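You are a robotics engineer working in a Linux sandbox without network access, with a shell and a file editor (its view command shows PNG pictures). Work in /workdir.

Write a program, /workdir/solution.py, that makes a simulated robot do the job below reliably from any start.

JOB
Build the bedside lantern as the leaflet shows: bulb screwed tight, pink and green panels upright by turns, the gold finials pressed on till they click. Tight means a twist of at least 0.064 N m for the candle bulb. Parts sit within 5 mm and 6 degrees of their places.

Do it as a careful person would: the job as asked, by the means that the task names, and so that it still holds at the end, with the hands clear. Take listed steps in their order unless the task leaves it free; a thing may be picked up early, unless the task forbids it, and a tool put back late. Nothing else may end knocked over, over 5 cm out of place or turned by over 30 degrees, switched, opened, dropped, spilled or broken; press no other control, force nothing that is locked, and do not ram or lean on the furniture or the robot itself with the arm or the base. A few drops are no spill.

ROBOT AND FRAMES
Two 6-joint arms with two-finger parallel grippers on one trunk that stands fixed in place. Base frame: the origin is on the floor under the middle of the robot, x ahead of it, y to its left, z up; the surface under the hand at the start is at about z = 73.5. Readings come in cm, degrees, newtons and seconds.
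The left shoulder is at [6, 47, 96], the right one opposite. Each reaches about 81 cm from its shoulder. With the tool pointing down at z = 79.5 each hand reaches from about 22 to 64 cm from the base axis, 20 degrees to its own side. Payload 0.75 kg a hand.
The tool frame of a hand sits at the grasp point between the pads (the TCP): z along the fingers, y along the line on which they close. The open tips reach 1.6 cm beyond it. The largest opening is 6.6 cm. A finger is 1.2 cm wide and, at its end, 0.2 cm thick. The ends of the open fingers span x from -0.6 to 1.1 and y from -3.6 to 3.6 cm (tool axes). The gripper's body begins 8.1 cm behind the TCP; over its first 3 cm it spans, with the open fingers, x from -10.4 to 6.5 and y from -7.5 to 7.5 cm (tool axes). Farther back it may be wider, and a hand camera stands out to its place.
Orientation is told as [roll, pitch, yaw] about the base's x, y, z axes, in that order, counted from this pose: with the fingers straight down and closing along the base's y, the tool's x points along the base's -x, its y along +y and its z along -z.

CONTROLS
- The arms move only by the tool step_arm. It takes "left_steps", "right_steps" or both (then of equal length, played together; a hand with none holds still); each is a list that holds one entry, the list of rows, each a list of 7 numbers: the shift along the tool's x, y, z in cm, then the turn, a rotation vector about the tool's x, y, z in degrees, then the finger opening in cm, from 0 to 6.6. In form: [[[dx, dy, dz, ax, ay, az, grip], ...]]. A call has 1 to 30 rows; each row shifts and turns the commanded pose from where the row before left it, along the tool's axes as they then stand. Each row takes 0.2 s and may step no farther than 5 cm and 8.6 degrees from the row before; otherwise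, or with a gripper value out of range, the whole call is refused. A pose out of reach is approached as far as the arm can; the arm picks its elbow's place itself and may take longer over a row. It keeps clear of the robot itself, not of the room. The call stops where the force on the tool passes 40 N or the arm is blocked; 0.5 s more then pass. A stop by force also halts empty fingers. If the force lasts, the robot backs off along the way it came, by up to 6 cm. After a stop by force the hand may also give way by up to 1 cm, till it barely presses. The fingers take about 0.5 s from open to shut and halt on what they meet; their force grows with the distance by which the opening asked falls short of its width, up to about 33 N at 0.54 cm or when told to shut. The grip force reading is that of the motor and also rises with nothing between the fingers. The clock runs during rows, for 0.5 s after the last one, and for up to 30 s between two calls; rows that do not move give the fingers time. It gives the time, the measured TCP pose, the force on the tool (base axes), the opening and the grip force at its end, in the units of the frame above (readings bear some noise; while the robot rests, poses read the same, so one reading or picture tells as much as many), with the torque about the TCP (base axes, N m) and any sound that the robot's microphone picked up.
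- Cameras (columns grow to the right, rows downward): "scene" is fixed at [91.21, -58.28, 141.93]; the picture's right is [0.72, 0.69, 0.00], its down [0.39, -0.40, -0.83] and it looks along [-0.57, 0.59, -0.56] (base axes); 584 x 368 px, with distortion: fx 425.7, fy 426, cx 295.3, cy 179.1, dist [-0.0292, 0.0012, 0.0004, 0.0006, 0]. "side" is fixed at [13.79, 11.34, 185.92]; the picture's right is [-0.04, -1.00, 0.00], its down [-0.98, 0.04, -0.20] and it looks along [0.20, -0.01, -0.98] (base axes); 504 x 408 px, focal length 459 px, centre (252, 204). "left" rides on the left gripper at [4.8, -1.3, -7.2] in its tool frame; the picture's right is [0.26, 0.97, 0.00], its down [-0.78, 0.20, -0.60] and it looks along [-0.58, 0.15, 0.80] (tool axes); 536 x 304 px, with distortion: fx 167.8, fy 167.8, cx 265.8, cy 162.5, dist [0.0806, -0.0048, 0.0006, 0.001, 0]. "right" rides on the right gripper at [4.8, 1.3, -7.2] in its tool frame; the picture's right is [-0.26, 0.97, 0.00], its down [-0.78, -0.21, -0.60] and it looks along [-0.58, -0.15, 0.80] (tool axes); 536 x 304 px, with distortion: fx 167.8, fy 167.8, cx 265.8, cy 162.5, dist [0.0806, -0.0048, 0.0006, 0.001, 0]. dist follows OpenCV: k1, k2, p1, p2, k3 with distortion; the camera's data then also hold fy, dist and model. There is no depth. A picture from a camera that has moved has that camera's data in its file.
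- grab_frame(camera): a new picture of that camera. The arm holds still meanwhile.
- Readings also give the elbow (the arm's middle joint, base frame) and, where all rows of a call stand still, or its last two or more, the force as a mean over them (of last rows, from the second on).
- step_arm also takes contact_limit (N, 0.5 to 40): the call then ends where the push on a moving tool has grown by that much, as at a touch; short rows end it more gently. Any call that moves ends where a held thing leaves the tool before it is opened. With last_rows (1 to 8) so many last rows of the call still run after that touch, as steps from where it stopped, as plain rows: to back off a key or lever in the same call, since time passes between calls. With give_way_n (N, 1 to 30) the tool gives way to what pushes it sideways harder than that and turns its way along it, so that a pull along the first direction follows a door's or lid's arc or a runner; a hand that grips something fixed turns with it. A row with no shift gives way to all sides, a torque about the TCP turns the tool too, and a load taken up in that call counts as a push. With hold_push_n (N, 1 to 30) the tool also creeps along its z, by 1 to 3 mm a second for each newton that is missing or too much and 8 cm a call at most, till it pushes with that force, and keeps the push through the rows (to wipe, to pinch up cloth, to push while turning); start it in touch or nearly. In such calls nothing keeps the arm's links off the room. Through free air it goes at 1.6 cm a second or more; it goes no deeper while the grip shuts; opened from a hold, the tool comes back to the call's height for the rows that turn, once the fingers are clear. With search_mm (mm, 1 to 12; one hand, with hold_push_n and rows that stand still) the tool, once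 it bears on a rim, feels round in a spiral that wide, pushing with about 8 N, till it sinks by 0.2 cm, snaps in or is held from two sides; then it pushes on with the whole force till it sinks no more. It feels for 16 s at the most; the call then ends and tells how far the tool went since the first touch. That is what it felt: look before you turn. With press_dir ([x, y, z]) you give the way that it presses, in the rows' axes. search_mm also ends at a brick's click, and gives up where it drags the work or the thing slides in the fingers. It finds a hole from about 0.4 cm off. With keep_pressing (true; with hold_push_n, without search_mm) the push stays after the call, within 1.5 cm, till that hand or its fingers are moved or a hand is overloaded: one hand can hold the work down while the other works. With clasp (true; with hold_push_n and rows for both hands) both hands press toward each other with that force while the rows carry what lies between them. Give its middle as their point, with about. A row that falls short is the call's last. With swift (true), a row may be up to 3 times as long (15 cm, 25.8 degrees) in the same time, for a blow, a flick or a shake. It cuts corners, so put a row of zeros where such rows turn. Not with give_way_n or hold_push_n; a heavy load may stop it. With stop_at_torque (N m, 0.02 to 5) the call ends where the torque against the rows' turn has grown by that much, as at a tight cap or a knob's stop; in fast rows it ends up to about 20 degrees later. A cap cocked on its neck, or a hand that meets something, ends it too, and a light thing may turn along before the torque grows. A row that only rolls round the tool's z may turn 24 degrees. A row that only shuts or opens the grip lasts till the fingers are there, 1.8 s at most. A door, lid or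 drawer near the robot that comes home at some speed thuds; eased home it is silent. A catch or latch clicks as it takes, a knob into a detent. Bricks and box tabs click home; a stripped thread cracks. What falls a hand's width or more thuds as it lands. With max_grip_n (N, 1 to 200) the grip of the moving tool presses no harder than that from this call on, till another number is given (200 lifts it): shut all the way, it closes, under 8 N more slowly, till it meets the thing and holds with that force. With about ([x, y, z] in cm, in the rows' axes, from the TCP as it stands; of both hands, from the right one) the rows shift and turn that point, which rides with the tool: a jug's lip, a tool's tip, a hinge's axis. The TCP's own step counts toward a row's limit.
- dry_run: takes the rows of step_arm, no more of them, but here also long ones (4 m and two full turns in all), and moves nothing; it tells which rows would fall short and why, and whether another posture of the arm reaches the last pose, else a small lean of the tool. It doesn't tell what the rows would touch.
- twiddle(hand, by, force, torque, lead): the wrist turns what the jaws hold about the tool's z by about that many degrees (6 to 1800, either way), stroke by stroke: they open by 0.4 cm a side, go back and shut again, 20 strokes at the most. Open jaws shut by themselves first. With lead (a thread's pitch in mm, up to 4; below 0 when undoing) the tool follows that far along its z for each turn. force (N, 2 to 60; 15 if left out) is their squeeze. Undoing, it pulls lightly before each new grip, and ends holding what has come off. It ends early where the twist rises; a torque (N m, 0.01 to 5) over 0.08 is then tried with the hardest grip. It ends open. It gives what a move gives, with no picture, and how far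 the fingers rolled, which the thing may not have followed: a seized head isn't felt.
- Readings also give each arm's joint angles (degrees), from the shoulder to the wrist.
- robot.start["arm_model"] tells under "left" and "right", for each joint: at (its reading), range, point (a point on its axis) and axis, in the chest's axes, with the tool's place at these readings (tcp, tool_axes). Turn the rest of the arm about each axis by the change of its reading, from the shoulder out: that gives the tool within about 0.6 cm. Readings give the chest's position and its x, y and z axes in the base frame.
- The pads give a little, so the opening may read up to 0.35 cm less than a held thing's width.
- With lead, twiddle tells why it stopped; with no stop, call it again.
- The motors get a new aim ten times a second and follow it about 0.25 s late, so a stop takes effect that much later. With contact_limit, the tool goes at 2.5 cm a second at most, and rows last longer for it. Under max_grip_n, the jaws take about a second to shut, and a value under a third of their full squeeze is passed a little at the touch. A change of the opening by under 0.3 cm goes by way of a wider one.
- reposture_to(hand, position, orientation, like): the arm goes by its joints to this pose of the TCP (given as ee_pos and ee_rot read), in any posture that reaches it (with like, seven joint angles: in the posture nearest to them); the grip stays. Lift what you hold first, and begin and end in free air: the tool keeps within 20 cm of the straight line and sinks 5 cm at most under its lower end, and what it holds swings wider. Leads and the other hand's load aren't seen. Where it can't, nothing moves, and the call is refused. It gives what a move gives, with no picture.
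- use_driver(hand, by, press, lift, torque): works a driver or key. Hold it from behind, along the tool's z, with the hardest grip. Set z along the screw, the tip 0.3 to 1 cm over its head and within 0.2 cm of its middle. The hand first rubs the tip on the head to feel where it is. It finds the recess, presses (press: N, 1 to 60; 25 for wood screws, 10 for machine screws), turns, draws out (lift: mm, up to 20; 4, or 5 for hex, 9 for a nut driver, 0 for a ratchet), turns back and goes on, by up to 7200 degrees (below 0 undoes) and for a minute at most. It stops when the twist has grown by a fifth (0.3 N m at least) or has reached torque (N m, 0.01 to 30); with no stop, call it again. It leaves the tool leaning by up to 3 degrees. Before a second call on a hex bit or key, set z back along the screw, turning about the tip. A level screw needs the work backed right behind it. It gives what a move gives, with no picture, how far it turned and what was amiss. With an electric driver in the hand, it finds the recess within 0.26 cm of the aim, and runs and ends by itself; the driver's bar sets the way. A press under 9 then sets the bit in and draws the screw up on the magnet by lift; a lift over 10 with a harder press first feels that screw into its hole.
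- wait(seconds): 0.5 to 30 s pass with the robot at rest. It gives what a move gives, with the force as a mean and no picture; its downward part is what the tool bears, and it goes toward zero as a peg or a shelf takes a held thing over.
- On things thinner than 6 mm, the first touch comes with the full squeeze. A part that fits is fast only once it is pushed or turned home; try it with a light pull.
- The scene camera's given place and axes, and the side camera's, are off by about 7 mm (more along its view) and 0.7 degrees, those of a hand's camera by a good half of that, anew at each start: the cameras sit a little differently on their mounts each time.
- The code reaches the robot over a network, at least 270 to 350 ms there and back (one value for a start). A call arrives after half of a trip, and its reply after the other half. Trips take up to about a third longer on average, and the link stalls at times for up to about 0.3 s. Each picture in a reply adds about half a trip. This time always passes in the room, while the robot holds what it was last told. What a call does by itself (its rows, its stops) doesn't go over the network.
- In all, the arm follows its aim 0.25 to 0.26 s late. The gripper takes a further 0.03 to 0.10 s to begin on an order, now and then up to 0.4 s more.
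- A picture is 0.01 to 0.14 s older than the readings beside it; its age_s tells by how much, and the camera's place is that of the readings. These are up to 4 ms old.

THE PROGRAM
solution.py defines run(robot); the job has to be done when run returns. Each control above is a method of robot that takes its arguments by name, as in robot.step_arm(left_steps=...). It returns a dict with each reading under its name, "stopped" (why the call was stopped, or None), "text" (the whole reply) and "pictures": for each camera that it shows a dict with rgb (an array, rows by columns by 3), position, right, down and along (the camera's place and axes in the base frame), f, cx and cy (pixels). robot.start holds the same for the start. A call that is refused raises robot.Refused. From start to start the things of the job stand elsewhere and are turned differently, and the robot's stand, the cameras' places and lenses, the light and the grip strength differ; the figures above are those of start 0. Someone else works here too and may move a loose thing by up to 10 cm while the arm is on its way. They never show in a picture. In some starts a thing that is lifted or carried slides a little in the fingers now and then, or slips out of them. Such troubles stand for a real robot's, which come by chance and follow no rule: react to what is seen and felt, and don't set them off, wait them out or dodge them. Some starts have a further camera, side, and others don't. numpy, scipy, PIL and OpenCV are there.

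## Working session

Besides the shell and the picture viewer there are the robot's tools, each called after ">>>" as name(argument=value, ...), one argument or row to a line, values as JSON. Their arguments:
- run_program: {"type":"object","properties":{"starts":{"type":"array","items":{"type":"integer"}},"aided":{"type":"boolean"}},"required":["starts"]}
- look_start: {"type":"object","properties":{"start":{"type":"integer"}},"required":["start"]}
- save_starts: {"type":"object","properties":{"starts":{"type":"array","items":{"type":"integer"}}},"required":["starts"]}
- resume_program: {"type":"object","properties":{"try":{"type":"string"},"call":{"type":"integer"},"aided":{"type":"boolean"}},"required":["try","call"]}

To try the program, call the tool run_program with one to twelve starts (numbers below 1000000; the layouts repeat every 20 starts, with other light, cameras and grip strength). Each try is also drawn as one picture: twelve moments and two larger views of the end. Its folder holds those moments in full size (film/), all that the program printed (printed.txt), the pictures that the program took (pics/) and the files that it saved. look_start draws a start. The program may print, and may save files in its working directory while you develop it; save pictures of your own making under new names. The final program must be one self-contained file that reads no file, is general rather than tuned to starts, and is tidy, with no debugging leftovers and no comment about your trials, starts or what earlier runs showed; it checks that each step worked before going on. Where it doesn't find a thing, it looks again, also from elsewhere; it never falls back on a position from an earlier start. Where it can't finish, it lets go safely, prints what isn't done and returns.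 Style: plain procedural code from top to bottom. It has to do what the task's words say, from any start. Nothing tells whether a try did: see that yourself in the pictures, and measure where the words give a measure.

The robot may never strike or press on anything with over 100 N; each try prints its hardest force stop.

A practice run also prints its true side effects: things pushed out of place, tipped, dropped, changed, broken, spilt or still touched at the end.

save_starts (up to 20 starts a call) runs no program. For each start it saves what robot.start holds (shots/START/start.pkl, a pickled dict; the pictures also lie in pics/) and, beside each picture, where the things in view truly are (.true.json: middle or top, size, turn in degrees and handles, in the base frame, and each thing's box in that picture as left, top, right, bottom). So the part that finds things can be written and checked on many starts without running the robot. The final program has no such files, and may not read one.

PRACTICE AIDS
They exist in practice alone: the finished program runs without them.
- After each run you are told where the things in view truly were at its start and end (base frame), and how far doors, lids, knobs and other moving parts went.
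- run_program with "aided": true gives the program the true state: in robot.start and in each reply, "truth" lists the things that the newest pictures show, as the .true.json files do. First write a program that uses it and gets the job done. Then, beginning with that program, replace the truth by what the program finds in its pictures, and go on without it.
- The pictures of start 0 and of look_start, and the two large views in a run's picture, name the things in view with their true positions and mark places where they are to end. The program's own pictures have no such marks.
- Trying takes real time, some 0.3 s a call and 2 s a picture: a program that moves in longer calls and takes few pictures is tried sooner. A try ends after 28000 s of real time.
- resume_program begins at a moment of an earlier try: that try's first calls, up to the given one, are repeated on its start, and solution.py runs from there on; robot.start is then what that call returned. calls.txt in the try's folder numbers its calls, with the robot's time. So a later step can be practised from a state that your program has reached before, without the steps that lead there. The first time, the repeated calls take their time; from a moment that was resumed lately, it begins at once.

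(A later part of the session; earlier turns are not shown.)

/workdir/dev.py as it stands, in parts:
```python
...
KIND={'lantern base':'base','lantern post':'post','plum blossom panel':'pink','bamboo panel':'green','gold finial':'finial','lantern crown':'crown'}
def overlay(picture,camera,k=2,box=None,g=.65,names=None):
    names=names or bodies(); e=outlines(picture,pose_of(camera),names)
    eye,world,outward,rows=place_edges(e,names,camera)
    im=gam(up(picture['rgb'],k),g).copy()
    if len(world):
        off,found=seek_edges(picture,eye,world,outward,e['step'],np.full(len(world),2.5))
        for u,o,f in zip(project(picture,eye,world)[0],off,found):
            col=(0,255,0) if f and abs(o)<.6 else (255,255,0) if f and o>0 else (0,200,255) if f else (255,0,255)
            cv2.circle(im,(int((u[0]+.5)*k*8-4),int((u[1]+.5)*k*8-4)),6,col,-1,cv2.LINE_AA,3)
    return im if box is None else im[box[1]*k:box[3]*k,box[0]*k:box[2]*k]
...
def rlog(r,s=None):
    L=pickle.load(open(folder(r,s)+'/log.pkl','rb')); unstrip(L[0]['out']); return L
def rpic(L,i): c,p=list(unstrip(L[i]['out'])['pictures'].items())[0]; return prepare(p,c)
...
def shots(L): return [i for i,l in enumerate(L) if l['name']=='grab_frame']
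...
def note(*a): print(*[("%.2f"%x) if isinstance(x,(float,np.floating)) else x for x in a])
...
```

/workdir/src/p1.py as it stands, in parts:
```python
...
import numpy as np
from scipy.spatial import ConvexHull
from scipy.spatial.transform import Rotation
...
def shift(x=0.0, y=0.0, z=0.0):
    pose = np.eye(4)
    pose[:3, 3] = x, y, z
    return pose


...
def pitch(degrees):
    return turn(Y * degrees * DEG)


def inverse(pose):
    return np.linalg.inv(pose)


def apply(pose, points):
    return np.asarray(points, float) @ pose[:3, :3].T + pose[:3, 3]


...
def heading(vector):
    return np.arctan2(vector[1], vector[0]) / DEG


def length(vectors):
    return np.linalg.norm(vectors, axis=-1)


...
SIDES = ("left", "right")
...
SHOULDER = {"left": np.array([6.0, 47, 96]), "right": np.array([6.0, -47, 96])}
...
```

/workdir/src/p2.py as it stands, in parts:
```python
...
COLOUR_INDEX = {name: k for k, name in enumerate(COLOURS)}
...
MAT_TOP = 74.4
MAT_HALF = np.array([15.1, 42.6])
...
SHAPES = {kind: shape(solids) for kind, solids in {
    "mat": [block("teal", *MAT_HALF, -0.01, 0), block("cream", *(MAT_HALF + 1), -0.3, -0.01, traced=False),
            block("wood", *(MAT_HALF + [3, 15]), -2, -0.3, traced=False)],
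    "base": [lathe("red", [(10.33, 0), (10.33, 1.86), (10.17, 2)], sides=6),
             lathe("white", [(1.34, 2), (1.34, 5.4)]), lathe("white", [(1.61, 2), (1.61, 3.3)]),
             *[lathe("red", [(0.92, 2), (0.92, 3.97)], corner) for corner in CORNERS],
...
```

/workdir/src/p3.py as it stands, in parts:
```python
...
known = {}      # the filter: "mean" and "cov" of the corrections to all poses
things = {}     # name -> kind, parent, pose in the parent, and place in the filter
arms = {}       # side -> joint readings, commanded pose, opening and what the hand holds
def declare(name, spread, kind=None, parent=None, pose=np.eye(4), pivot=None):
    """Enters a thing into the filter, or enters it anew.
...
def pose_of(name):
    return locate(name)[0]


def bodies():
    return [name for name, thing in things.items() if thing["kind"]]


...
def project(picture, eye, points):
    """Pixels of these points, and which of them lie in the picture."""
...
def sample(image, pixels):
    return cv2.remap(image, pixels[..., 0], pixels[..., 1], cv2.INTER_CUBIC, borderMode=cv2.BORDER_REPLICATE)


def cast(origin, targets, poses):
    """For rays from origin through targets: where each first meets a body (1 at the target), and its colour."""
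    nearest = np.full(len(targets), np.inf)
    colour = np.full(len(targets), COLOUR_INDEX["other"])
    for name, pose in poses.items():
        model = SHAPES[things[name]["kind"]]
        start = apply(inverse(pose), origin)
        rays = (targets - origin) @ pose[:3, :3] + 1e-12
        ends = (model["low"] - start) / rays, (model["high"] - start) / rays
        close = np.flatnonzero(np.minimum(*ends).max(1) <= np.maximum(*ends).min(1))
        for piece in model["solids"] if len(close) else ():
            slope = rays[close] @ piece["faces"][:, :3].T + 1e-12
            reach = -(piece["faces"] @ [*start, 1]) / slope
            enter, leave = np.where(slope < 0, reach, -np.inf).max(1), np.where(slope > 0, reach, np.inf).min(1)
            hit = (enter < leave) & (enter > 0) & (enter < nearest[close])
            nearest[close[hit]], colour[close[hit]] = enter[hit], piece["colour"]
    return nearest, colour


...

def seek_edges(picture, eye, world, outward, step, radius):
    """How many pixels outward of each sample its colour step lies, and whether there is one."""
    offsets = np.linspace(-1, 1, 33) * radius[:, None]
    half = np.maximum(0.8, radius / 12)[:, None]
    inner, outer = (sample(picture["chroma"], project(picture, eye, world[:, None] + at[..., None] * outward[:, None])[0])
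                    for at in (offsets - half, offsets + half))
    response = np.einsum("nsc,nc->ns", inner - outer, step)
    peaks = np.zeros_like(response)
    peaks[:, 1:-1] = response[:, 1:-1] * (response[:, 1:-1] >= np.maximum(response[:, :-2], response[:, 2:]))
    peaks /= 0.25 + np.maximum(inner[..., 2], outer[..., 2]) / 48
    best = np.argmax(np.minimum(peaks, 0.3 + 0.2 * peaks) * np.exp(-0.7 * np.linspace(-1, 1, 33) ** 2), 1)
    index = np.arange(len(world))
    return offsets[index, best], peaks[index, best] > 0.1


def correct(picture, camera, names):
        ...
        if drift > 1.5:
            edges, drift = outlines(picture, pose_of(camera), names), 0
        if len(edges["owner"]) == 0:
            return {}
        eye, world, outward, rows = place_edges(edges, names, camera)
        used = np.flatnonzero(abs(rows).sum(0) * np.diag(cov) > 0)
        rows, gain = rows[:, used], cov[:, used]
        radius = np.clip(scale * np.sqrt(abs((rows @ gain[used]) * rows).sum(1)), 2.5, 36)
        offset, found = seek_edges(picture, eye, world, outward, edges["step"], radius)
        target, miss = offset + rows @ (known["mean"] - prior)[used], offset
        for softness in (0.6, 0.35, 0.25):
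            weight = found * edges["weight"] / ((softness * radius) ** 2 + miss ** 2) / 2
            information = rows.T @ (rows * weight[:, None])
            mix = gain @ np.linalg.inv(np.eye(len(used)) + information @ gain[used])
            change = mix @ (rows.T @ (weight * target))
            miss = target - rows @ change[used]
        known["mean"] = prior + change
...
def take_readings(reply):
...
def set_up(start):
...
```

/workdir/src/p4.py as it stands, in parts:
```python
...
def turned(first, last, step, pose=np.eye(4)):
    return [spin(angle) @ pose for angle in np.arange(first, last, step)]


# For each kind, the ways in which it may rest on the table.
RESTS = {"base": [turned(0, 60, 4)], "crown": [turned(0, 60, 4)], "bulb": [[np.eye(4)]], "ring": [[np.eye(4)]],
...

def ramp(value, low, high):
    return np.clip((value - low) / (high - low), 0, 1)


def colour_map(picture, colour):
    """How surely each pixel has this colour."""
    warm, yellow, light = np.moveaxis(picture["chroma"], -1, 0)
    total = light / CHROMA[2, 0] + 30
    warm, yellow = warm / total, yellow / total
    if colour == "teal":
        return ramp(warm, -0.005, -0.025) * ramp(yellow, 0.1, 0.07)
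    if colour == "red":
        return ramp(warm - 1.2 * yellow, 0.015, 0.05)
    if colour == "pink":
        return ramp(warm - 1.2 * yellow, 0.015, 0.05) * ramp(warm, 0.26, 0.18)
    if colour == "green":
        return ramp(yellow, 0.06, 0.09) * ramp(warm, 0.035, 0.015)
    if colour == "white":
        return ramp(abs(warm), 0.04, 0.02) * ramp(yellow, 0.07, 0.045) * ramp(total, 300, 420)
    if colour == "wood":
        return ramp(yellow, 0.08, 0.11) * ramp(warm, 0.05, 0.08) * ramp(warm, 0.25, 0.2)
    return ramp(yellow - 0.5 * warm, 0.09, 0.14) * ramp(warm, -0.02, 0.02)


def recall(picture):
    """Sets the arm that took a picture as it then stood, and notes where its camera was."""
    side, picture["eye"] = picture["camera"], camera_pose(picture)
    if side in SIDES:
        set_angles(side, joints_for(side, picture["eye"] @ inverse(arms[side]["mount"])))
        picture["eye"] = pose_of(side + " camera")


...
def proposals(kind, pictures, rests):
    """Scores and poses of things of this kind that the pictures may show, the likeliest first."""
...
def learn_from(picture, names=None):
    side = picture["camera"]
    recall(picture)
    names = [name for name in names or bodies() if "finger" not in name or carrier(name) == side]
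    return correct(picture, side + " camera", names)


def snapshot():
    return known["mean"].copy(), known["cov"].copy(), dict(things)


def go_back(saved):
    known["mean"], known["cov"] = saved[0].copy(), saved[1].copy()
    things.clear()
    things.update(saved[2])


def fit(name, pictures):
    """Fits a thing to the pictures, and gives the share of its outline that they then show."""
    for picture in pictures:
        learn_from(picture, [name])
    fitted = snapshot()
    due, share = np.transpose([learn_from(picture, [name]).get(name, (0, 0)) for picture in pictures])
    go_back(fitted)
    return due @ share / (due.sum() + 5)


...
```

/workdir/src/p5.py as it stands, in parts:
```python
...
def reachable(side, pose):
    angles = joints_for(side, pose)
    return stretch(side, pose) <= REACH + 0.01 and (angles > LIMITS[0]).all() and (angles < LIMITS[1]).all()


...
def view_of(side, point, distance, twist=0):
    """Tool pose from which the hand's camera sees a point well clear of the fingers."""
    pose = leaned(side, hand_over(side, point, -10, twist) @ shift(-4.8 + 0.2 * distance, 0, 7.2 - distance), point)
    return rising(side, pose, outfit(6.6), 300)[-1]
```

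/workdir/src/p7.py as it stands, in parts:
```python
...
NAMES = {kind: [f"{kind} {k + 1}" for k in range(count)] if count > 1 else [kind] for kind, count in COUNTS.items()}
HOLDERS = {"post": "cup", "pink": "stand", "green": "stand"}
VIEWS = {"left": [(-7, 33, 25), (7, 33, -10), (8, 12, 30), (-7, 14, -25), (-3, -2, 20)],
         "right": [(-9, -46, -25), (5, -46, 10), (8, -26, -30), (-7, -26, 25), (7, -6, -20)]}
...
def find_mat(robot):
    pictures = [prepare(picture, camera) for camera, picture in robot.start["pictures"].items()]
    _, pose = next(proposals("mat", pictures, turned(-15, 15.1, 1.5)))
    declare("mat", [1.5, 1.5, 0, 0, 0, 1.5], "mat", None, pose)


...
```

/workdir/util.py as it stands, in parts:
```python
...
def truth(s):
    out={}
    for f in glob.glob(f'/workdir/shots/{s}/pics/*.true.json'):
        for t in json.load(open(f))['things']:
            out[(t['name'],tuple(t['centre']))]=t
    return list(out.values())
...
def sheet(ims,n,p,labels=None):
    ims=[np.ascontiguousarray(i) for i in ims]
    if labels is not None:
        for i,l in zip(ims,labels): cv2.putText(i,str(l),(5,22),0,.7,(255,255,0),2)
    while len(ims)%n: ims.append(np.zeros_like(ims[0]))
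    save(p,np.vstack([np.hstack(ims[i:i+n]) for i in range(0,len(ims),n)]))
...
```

```bash
cd /workdir && cp -r src src_v1 && python - <<'E'
import re
p3=open('src/p3.py').read()
p3=p3.replace('''def bodies():
    return [name for name, thing in things.items() if thing["kind"]]
''','''def present(name):
    """Whether it is known where a thing is."""
    return name is None or name in SIDES or (name in things and present(things[name]["parent"]))


def bodies():
    return [name for name, thing in things.items() if thing["kind"] and present(name)]


def family(name):
    """A thing and all that rests on it."""
    return [name] + [member for other in things if things[other]["parent"] == name for member in family(other)]
''')
p3=p3.replace('''def seek_edges(picture, eye, world, outward, step, radius):''','''def seek_edges(picture, eye, world, outward, edges, radius):''')
p3=p3.replace('''np.einsum("nsc,nc->ns", inner - outer, step)''','''np.einsum("nsc,nc->ns", inner - outer, edges["step"])''')
p3=p3.replace('''    index = np.arange(len(world))
    return offsets[index, best], peaks[index, best] > 0.1
''','''    offset, peak = offsets[np.arange(len(world)), best], peaks[np.arange(len(world)), best]
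    inside = sample(picture["chroma"], project(picture, eye, (world + (offset[:, None] - 3) * outward)[None])[0])[0]
    return offset, (peak > 0.1) & ((edges["inner"] != COLOUR_INDEX["teal"]) | (likeness(inside, "teal") > 0.3))
''')
p3=p3.replace('''seek_edges(picture, eye, world, outward, edges["step"], radius)''','''seek_edges(picture, eye, world, outward, edges, radius)''')
p4=open('src/p4.py').read()
i=p4.index('def ramp'); j=p4.index('def recall')
cm=p4[i:j].replace('def colour_map(picture, colour)','def likeness(chroma, colour)').replace('np.moveaxis(picture["chroma"], -1, 0)','np.moveaxis(chroma, -1, 0)')
p4=p4[:i]+p4[j:]
p4=p4.replace('colour_map(picture, colour)','likeness(picture["chroma"], colour)')
p3=p3.replace('def cast(origin',cm+'def cast(origin')
i=p4.index('# For each kind, the ways'); j=p4.index('def recall')
p4=p4[:i]+'''def lying(middle, radius, slope=0):
    return turned(0, 360, 15, shift(z=radius) @ pitch(90 + slope) @ shift(z=-middle))


# For each kind, the ways in which it may rest on the table.
UPRIGHT = [np.eye(4)]
RESTS = {"base": [turned(0, 60, 4)], "crown": [turned(0, 60, 4)], "ring": [UPRIGHT],
         "pink": [turned(0, 180, 10)], "green": [turned(0, 180, 10)], "bulb": [UPRIGHT, lying(4.2, 1.77, -15)],
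         "post": [UPRIGHT, lying(8, 0.73)], "finial": [UPRIGHT, lying(1.1, 0.85)]}


'''+p4[j:]
i=p4.index('def fit(')
p4=p4[:i]+'''def agreement(names, pictures):
    """How much outline of these things the pictures should show, and the share of it that they do."""
    saved = snapshot()
    matches = [match for picture in pictures for match in learn_from(picture, names).values()]
    go_back(saved)
    due = sum(amount for amount, _ in matches)
    return due, sum(amount * share for amount, share in matches) / (due + 5)


def fit(name, parent, pose, pictures):
    """Enters a thing near this pose and fits it to the pictures.  Gives the share of its outline that they show."""
    kind = name.split()[0]
    on_mat = (abs(apply(inverse(pose_of("mat")), pose[:3, 3])[:2]) < MAT_HALF).all()
    spread = [0.05, 0.05, 0.1, 1, 1, 1] if parent else [0.4, 0.4, 0.02 if on_mat else 0.3, 0, 0, 6]
    declare(name, spread, kind, parent, pose, apply(pose, Z * SHAPES[kind]["high"][2] / 2 * (parent is None)))
    for picture in pictures:
        learn_from(picture, family(name))
    return agreement(family(name), pictures)[1]


def overlaps(name):
    """Whether a thing on the table takes the room of another."""
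    def points_of(other):
        return apply(pose_of(other), SHAPES[things[other]["kind"]]["cloud"])
    others = [points_of(other) for other in bodies() if other.split()[0] in RESTS and other not in family(name)]
    return bool(others) and np.mean(KDTree(np.vstack(others)).query(points_of(name))[0] < 0.6) > 0.3


def find(names, pictures, seats):
    """Enters things of one kind under these names, where the pictures show some that aren't yet known."""
    kind, fits = names[0].split()[0], []
    groups = [((None, pose) for _, pose in proposals(kind, pictures, rests)) for rests in RESTS[kind]]
    for group in groups + [seats]:
        for parent, pose in itertools.islice(group, 2 * len(names) + 4):
            for each in turned(0, 360, 60 if len(family(names[0])) > 1 else 360):
                saved = snapshot()
                fits.append((fit(names[0], parent, pose @ each, pictures), parent, pose @ each))
                note("find", names[0], fits[-1][0], pose_of(names[0])[:3, 3], pose[2, 2])
                go_back(saved)
            if sum(share > 0.7 for share, _, _ in fits) >= len(names):
                break
        if kind != "finial" and sum(share > 0.7 for share, _, _ in fits) >= len(names):
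            break
    for share, parent, pose in sorted(fits, key=lambda entry: -entry[0]):
        saved, name = snapshot(), next((name for name in names if name not in things), None)
        if name and share > 0.4 and (fit(name, parent, pose, pictures) < 0.55 or (parent is None and overlaps(name))):
            go_back(saved)
'''
open('src/p3.py','w').write(p3); open('src/p4.py','w').write(p4)
s=open('src/p1.py').read().replace('import ConvexHull','import ConvexHull, KDTree'); open('src/p1.py','w').write(s)
s=open('dev.py').read().replace("e['step'],np.full","e,np.full"); open('dev.py','w').write(s)
E
cat > t15.py <<'E'
from dev import *
import dev
def pics_of(r,s):
    L=rlog(r,s); S=shots(L)
    if r==5:
        cams=[list(L[i]['snaps'])[0] for i in S]
        S=[i for i,c in zip(S,cams) if c=='right'][:5]+[i for i,c in zip(S,cams) if c=='left'][:5]
    return L,S[:10]
def resurvey(r,s):
    L,S=pics_of(r,s)
    class R: start=L[0]['out']
    set_up(R.start); find_mat(R); P=[]; sh=[]
    for i in S:
        take_readings(L[i-1]['out']); p=rpic(L,i); sh.append(learn_from(p)['mat'][1]); P.append(p)
    return P,np.array(sh)
def compare(s):
    e=[]
    for t in truth(s):
        k=KIND[t['name']]; d=[pose_of(n)[:2,3]-t['centre'][:2] for n in NAMES[k] if n in things]
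        e.append(min(d,key=length) if d else [9,9])
    e=np.array(e); m=np.median(e,0); return m,length(e-m).max()
if __name__=='__main__':
  for a in sys.argv[1:]:
    if a=='v': continue
    r,s=map(int,a.split(':')); P,sh=resurvey(r,s); t=time.time()
    if 'v' not in sys.argv: dev.note=lambda *a:None
    for rnd in range(2):
        for kind,names in NAMES.items():
            m=[n for n in names if n not in things]
            if m:
                find(m,P,[])
                for n in m:
                    if n in things and kind in HOLDERS: declare(f"holder of {n}", [0.1, 0.1, 0, 0, 0, 1], HOLDERS[kind], None, pose_of(n))
        print(a,'mat',sh.min().round(2),'%.0fs'%(time.time()-t),'missing',[n for v in NAMES.values() for n in v if n not in things],compare(s))
    print('   ',' '.join('%s%s %.2f'%(n[:2],'L'*int(pose_of(n)[2,2]<.5),agreement([n],P)[1]) for v in NAMES.values() for n in v if n in things))
E
(python t15.py 6:0 6:3 6:9 6:13 5:0 > o1.txt 2>&1 &  python t15.py 5:7 5:8 5:9 5:10 5:16 > o2.txt 2>&1; wait); cat o1.txt o2.txt
```

```text
6:0 mat 0.67 32s missing ['post 5', 'post 6', 'ring'] (array([0.15, 0.  ]), np.float64(6.757420314556191))
6:0 mat 0.67 40s missing ['post 5', 'post 6', 'ring'] (array([0.15, 0.  ]), np.float64(6.757420314556191))
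    ba 0.93 cr 0.97 po 0.94 po 0.93 po 0.92 po 0.90 gr 0.93 gr 0.85 gr 0.89 pi 0.89 pi 0.75 pi 0.79 bu 0.91 fi 0.92 fi 0.89 fi 0.89 fi 0.78 fi 0.78 fi 0.70
6:3 mat 0.58 35s missing ['post 6', 'pink 3'] (array([-0.67, -0.08]), np.float64(11.772130079440466))
6:3 mat 0.58 46s missing ['post 6', 'pink 3'] (array([-0.67, -0.08]), np.float64(11.772130079440466))
    ba 0.93 cr 0.98 po 0.94 po 0.94 po 0.85 po 0.86 po 0.87 gr 0.84 gr 0.82 gr 0.59 pi 0.89 pi 0.71 bu 0.90 ri 0.74 fi 0.91 fi 0.90 fi 0.89 fi 0.89 fi 0.84 fi 0.84
6:9 mat 0.62 39s missing ['post 6', 'finial 6'] (array([ 0.35, -0.33]), np.float64(5.732387979367763))
6:9 mat 0.62 49s missing ['post 6', 'finial 6'] (array([ 0.35, -0.33]), np.float64(5.732387979367763))
    ba 0.94 cr 0.95 po 0.93 po 0.94 po 0.89 po 0.84 po 0.84 gr 0.91 gr 0.86 gr 0.84 pi 0.90 pi 0.73 pi 0.73 bu 0.86 ri 0.66 fi 0.94 fi 0.93 fi 0.92 fi 0.91 fi 0.76
6:13 mat 0.6 38s missing ['post 6', 'green 3', 'pink 2', 'pink 3'] (array([-0.18,  0.25]), np.float64(15.74211533506516))
6:13 mat 0.6 51s missing ['post 6', 'green 3', 'pink 3'] (array([-0.25,  0.25]), np.float64(11.583170048870834))
    ba 0.93 cr 0.96 po 0.92 po 0.90 po 0.92 po 0.84 po 0.86 gr 0.92 gr 0.85 pi 0.88 pi 0.68 bu 0.79 ri 0.79 fi 0.92 fi 0.93 fi 0.88 fi 0.84 fi 0.79 fi 0.71
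5:0 mat 0.58 37s missing [] (array([0.14, 0.02]), np.float64(0.2588114825034183))
5:0 mat 0.58 37s missing [] (array([0.14, 0.02]), np.float64(0.2588114825034183))
    ba 0.94 cr 0.97 po 0.94 po 0.93 po 0.91 po 0.92 po 0.90 po 0.82 gr 0.88 gr 0.88 gr 0.85 pi 0.85 pi 0.79 pi 0.78 bu 0.88 ri 0.76 fi 0.87 fi 0.81 fi 0.78 fi 0.77 fi 0.73 fi 0.69
5:7 mat 0.6 33s missing ['post 6', 'green 2', 'green 3'] (array([-0.06, -0.29]), np.float64(11.745336538692035))
5:7 mat 0.6 42s missing [] (array([-0.05, -0.27]), np.float64(0.30205724022588915))
    ba 0.91 cr 0.96 po 0.89 po 0.93 po 0.89 po 0.89 po 0.83 po 0.77 gr 0.85 gr 0.81 gr 0.78 pi 0.87 pi 0.80 pi 0.80 bu 0.84 ri 0.74 fi 0.91 fi 0.87 fi 0.81 fi 0.74 fi 0.66 fi 0.62
5:8 mat 0.66 33s missing ['green 3', 'ring'] (array([0.04, 0.06]), np.float64(11.67522108759871))
5:8 mat 0.66 35s missing ['ring'] (array([0.04, 0.06]), np.float64(0.21979461916219006))
    ba 0.96 cr 0.95 po 0.94 po 0.93 po 0.89 po 0.91 po 0.87 po 0.73 gr 0.92 gr 0.87 gr 0.82 pi 0.90 pi 0.79 pi 0.84 bu 0.90 fi 0.92 fi 0.92 fi 0.83 fi 0.82 fi 0.81 fi 0.78
5:9 mat 0.67 40s missing ['pink 2', 'pink 3', 'ring', 'finial 6'] (array([ 0.4 , -0.25]), np.float64(15.960829889549554))
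5:9 mat 0.67 50s missing ['pink 3', 'ring', 'finial 6'] (array([ 0.4 , -0.25]), np.float64(11.694047674709383))
    ba 0.93 cr 0.95 po 0.91 po 0.90 po 0.85 po 0.91 po 0.88 po 0.83 gr 0.90 gr 0.78 gr 0.87 pi 0.70 pi 0.79 bu 0.78 fi 0.93 fi 0.87 fi 0.86 fi 0.75 fi 0.69
5:10 mat 0.57 40s missing ['post 6', 'ring', 'finial 6'] (array([-0.15,  0.01]), np.float64(5.4000528953068265))
5:10 mat 0.57 50s missing ['post 6', 'ring', 'finial 6'] (array([-0.15,  0.01]), np.float64(5.4000528953068265))
    ba 0.96 cr 0.95 po 0.92 po 0.88 po 0.87 po 0.88 po 0.88 gr 0.88 gr 0.82 gr 0.64 pi 0.89 pi 0.84 pi 0.64 bu 0.88 fi 0.94 fi 0.90 fi 0.76 fi 0.72 fi 0.71
5:16 mat 0.57 38s missing [] (array([-0.06,  0.43]), np.float64(0.621369044197139))
5:16 mat 0.57 38s missing [] (array([-0.06,  0.43]), np.float64(0.621369044197139))
    ba 0.95 cr 0.98 po 0.92 po 0.92 po 0.88 po 0.90 po 0.88 po 0.71 gr 0.91 gr 0.79 gr 0.82 pi 0.88 pi 0.80 pi 0.74 bu 0.80 ri 0.76 fi 0.89 fi 0.79 fi 0.72 fi 0.73 fi 0.68 fiL 0.67
```

```bash
cd /workdir && cat > t16.py <<'E'
from t15 import *
r,s=map(int,sys.argv[1].split(':')); P,sh=resurvey(r,s); nt=dev.note
for kind,names in NAMES.items():
    dev.note=nt if kind in sys.argv[2:] else (lambda *a:None)
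    find(names,P,[])
    for n in names:
        if n in things and kind in HOLDERS: declare(f"holder of {n}", [0.1, 0.1, 0, 0, 0, 1], HOLDERS[kind], None, pose_of(n))
print([(KIND[t['name']],t['centre'][:2]) for t in truth(s) if KIND[t['name']] in sys.argv[2:]])
ims=[]
for p in P: recall(p); ims.append(overlay(p,p['camera']+' camera',1))
sheet([up(i[:200,60:476],1.3) for i in ims[1:]],3,'v/a.png')
E
python t16.py 6:13 post green pink
```

```text
find post 1 0.78 [33.75 23.23 74.4 ] 1.00
find post 1 0.79 [36.72 18.27 74.4 ] 1.00
find post 1 0.79 [29.97 18.32 74.4 ] 1.00
find post 1 0.70 [26.98 23.19 74.4 ] 1.00
find post 1 0.77 [23.14 18.14 74.4 ] 1.00
find post 1 0.42 [35.87 28.06 74.4 ] 1.00
find post 1 0.31 [36.71 32.73 74.4 ] 1.00
find post 1 0.39 [19.88 36.46 74.4 ] 1.00
find post 1 0.31 [36.64 30.71 74.4 ] 1.00
find post 1 0.49 [20.16 23.01 74.4 ] 1.00
find post 1 0.27 [27.78 37.19 74.4 ] 1.00
find post 1 0.35 [20.18 32.93 74.4 ] 1.00
find post 1 0.27 [28.69 39.68 74.4 ] 1.00
find post 1 0.33 [28.66 41.43 74.4 ] 1.00
find post 1 0.40 [20.35 28.4  74.4 ] 1.00
find post 1 0.56 [26.94 24.34 74.4 ] 1.00
find post 1 0.36 [17.42 33.91 74.98] 0.00
find post 1 0.35 [17.23 31.1  75.03] 0.00
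find post 1 0.22 [27.78 32.5  75.13] 0.00
find post 1 0.32 [28.38 46.46 74.73] 0.00
find post 1 0.34 [17.42 36.34 75.04] 0.00
find post 1 0.19 [19.88 26.52 75.13] 0.00
find post 1 0.31 [17.11 36.7  75.2 ] 0.00
find post 1 0.17 [20.15 23.19 75.13] 0.00
find post 1 0.33 [17.17 38.25 75.11] 0.00
find post 1 0.07 [64.71 -6.85 75.17] 0.00
find post 1 0.08 [63.25 -5.08 75.09] 0.00
find post 1 0.09 [13.82 19.37 75.03] 0.00
find post 1 0.15 [38.67 38.04 75.13] 0.00
find post 1 0.18 [20.54 21.08 75.13] 0.00
find post 1 0.11 [53.96  4.14 75.06] 0.00
find post 1 0.35 [28.37 43.3  75.13] 0.00
find green 1 0.64 [28.26 30.41 74.4 ] 1.00
find green 1 0.77 [36.32 39.01 74.4 ] 1.00
find green 1 0.44 [20.18 39.13 74.4 ] 1.00
find green 1 0.17 [37.72 42.01 74.4 ] 1.00
find green 1 0.32 [26.06 33.7  74.4 ] 1.00
find green 1 0.27 [27.6  26.98 74.4 ] 1.00
find green 1 0.00 [ 9.6 65.2 74.4] 1.00
find green 1 0.10 [19.29 42.01 74.4 ] 1.00
find green 1 0.00 [34.4 64.4 74.4] 1.00
find green 1 0.19 [38.86 37.15 74.4 ] 1.00
find pink 1 0.83 [36.27 30.46 74.4 ] 1.00
find pink 1 0.61 [20.24 30.54 74.4 ] 1.00
find pink 1 0.50 [28.24 39.06 74.4 ] 1.00
find pink 1 0.13 [ 20.82 -60.61  74.4 ] 1.00
find pink 1 0.02 [ 33.54 -61.2   74.45] 1.00
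find pink 1 0.10 [ 24.76 -60.69  74.46] 1.00
find pink 1 0.26 [19.68 26.77 74.4 ] 1.00
find pink 1 0.01 [ 37.16 -61.22  74.4 ] 1.00
find pink 1 0.23 [20.13 35.02 74.4 ] 1.00
find pink 1 0.20 [35.93 26.94 74.4 ] 1.00
[('post', [37.0, 17.9]), ('pink', [36.7, 30.1]), ('post', [34.1, 23.0]), ('green', [28.7, 30.2]), ('post', [30.2, 18.0]), ('pink', [20.7, 30.4]), ('post', [27.3, 23.1]), ('green', [36.8, 38.6]), ('post', [23.4, 18.1]), ('pink', [28.8, 38.7]), ('post', [20.5, 23.2]), ('green', [20.8, 38.8])]
```

View /workdir/v/a.png

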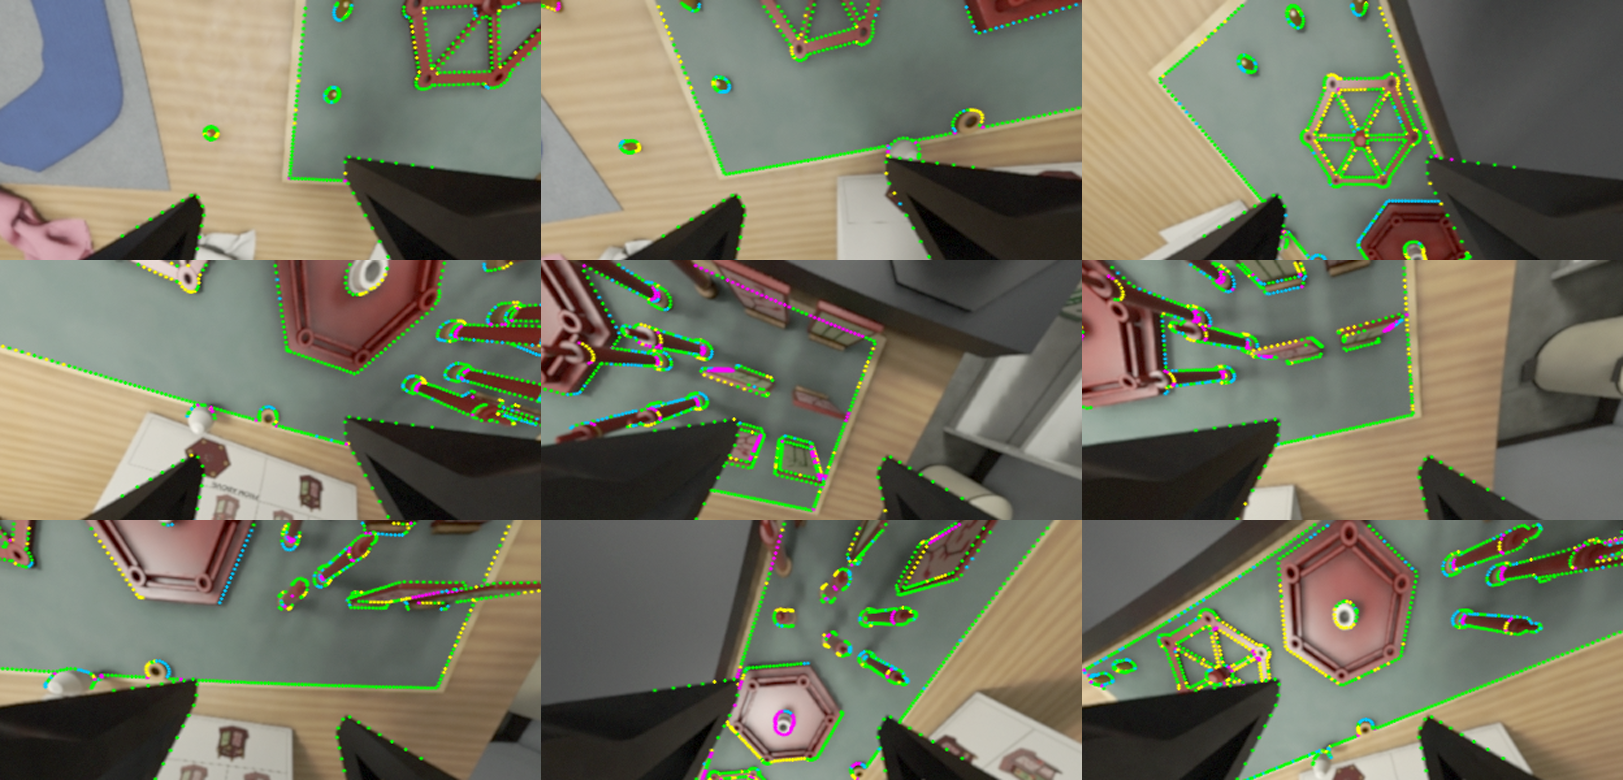

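```bash
cd /workdir && cat > t17.py <<'E'
from t15 import *
P,_=resurvey(6,13)
pic={s:[p for p in P if p['camera']==s][0] for s in SIDES}
free={}
for s in SIDES:
    d=np.max([p['rgb'].max(2) for p in P if p['camera']==s],0); free[s]=cv2.erode((d>75).astype(np.uint8),np.ones((5,5)))
    free[s][200:]=0
cols=np.array([[x,y,15 if y>12 else 4] for x in np.arange(-13,14,3.) for y in np.arange(-58,40,4.)])
mats=[shift(33.5,0,MAT_TOP),shift(42,8,MAT_TOP),shift(48,-4,MAT_TOP)]
def seen(side,v,D=38):
    out=[]
    for M in mats:
        T=view_of(side,apply(M,[v[0],v[1],0]),D,v[2])
        if not reachable(side,T): return None
        eye=T@arms[side]['mount']; ok=np.ones(len(cols))
        for pts in (cols*[1,1,0],cols):
            W=apply(M,pts); px,ins=project(pic[side],eye,W); px=np.clip(px,0,[535,303]).astype(int)
            ok*=ins*free[side][px[:,1],px[:,0]]
        out.append(ok*np.minimum(1,40/length(W-eye[:3,3]))**2)
    return np.concatenate(out)
C=[(s,(x,y,t)) for s in SIDES for x in(-18,-14,-10,-5,0,5,10) for y in (range(-4,41,8) if s=='left' else range(-52,5,8)) for t in(-90,-60,-30,0,30,60,90)]
V=[seen(*c) for c in C]; C=[c for c,v in zip(C,V) if v is not None]; V=np.array([v for v in V if v is not None])
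def score(t): return -np.exp(-1.0*t).sum(-1)
import dev
cur=sum(seen(s,v,36) for s in SIDES for v in VIEWS[s]); print('now',score(cur),np.percentile(cur,[0,5,25,50]))
for n in (10,12):
  best=None
  for rep in range(6):
    rng=np.random.default_rng(rep); I=list(rng.integers(len(C),size=n))
    for it in range(6):
        for k in range(n):
            rest=V[I].sum(0)-V[I[k]]; I[k]=int(np.argmax(score(rest+V)-np.array([abs(c[1][2]) for c in C])*0.02))
    t=V[I].sum(0)
    if best is None or score(t)>best[0]: best=score(t),np.percentile(t,[0,5,25,50]),sorted(C[i] for i in I)
  print(n,*best)
E
python t17.py
```

```text
now -87.04528771297517 [0.   1.   1.96 3.  ]
10 -16.283740568158077 [1.   2.25 3.71 4.39] [('left', (-10, 12, 30)), ('left', (-5, 12, 60)), ('left', (-5, 20, 0)), ('left', (-5, 20, 30)), ('left', (0, 4, 30)), ('right', (-10, -36, 0)), ('right', (-5, -44, 0)), ('right', (-5, -36, 0)), ('right', (-5, -28, 0)), ('right', (-5, 4, -30))]
12 -8.32331111578717 [1.86 3.   4.23 5.  ] [('left', (-10, 12, 30)), ('left', (-5, 12, 60)), ('left', (-5, 20, 0)), ('left', (-5, 28, 0)), ('left', (-5, 28, 30)), ('left', (0, 4, 30)), ('right', (-10, -44, 0)), ('right', (-10, -36, 0)), ('right', (-5, -44, 0)), ('right', (-5, -36, 0)), ('right', (-5, -28, 0)), ('right', (-5, 4, -30))]
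```

```bash
cd /workdir && python - <<'E'
s=open('t17.py').read(); s=s[:s.index('C=[(s,')]+'''
def score(t): return -np.exp(-1.0*t).sum(-1)
for k in (0,.5,.8,1):
  for VW in ({'left':[(-4,31),(-11,21),(1,19),(-10,9),(-2,0)],'right':[(-10,-48),(0,-43),(-11,-32),(0,-23),(-7,-6)]},
   {'left':[(-1,32),(-11,28),(-1,18),(-11,14),(-4,0)],'right':[(-11,-48),(-1,-44),(-11,-32),(-1,-24),(-7,-6)]}):
    t=sum(seen(s,(x,y,-k*heading(apply(mats[1],[x,y,0])-SHOULDER[s]))) for s in SIDES for x,y in VW[s]); print(k,score(t),np.percentile(t,[0,5,25,50]))
'''
open('t18.py','w').write(s)
E
python t18.py
```

```text
0 -44.61756021789057 [0.   1.19 3.   3.7 ]
0 -39.28414085079252 [0.   1.2  2.96 3.7 ]
0.5 -28.470174945585647 [0.   2.   3.12 4.  ]
0.5 -25.54746610203308 [0. 2. 3. 4.]
0.8 -25.424560006658133 [0.   2.   3.38 4.22]
0.8 -24.99461306866958 [1.   2.   3.32 4.  ]
1 -26.22131771924384 [0.   2.   3.09 4.  ]
1 -27.617622345939125 [1. 2. 3. 4.]
```

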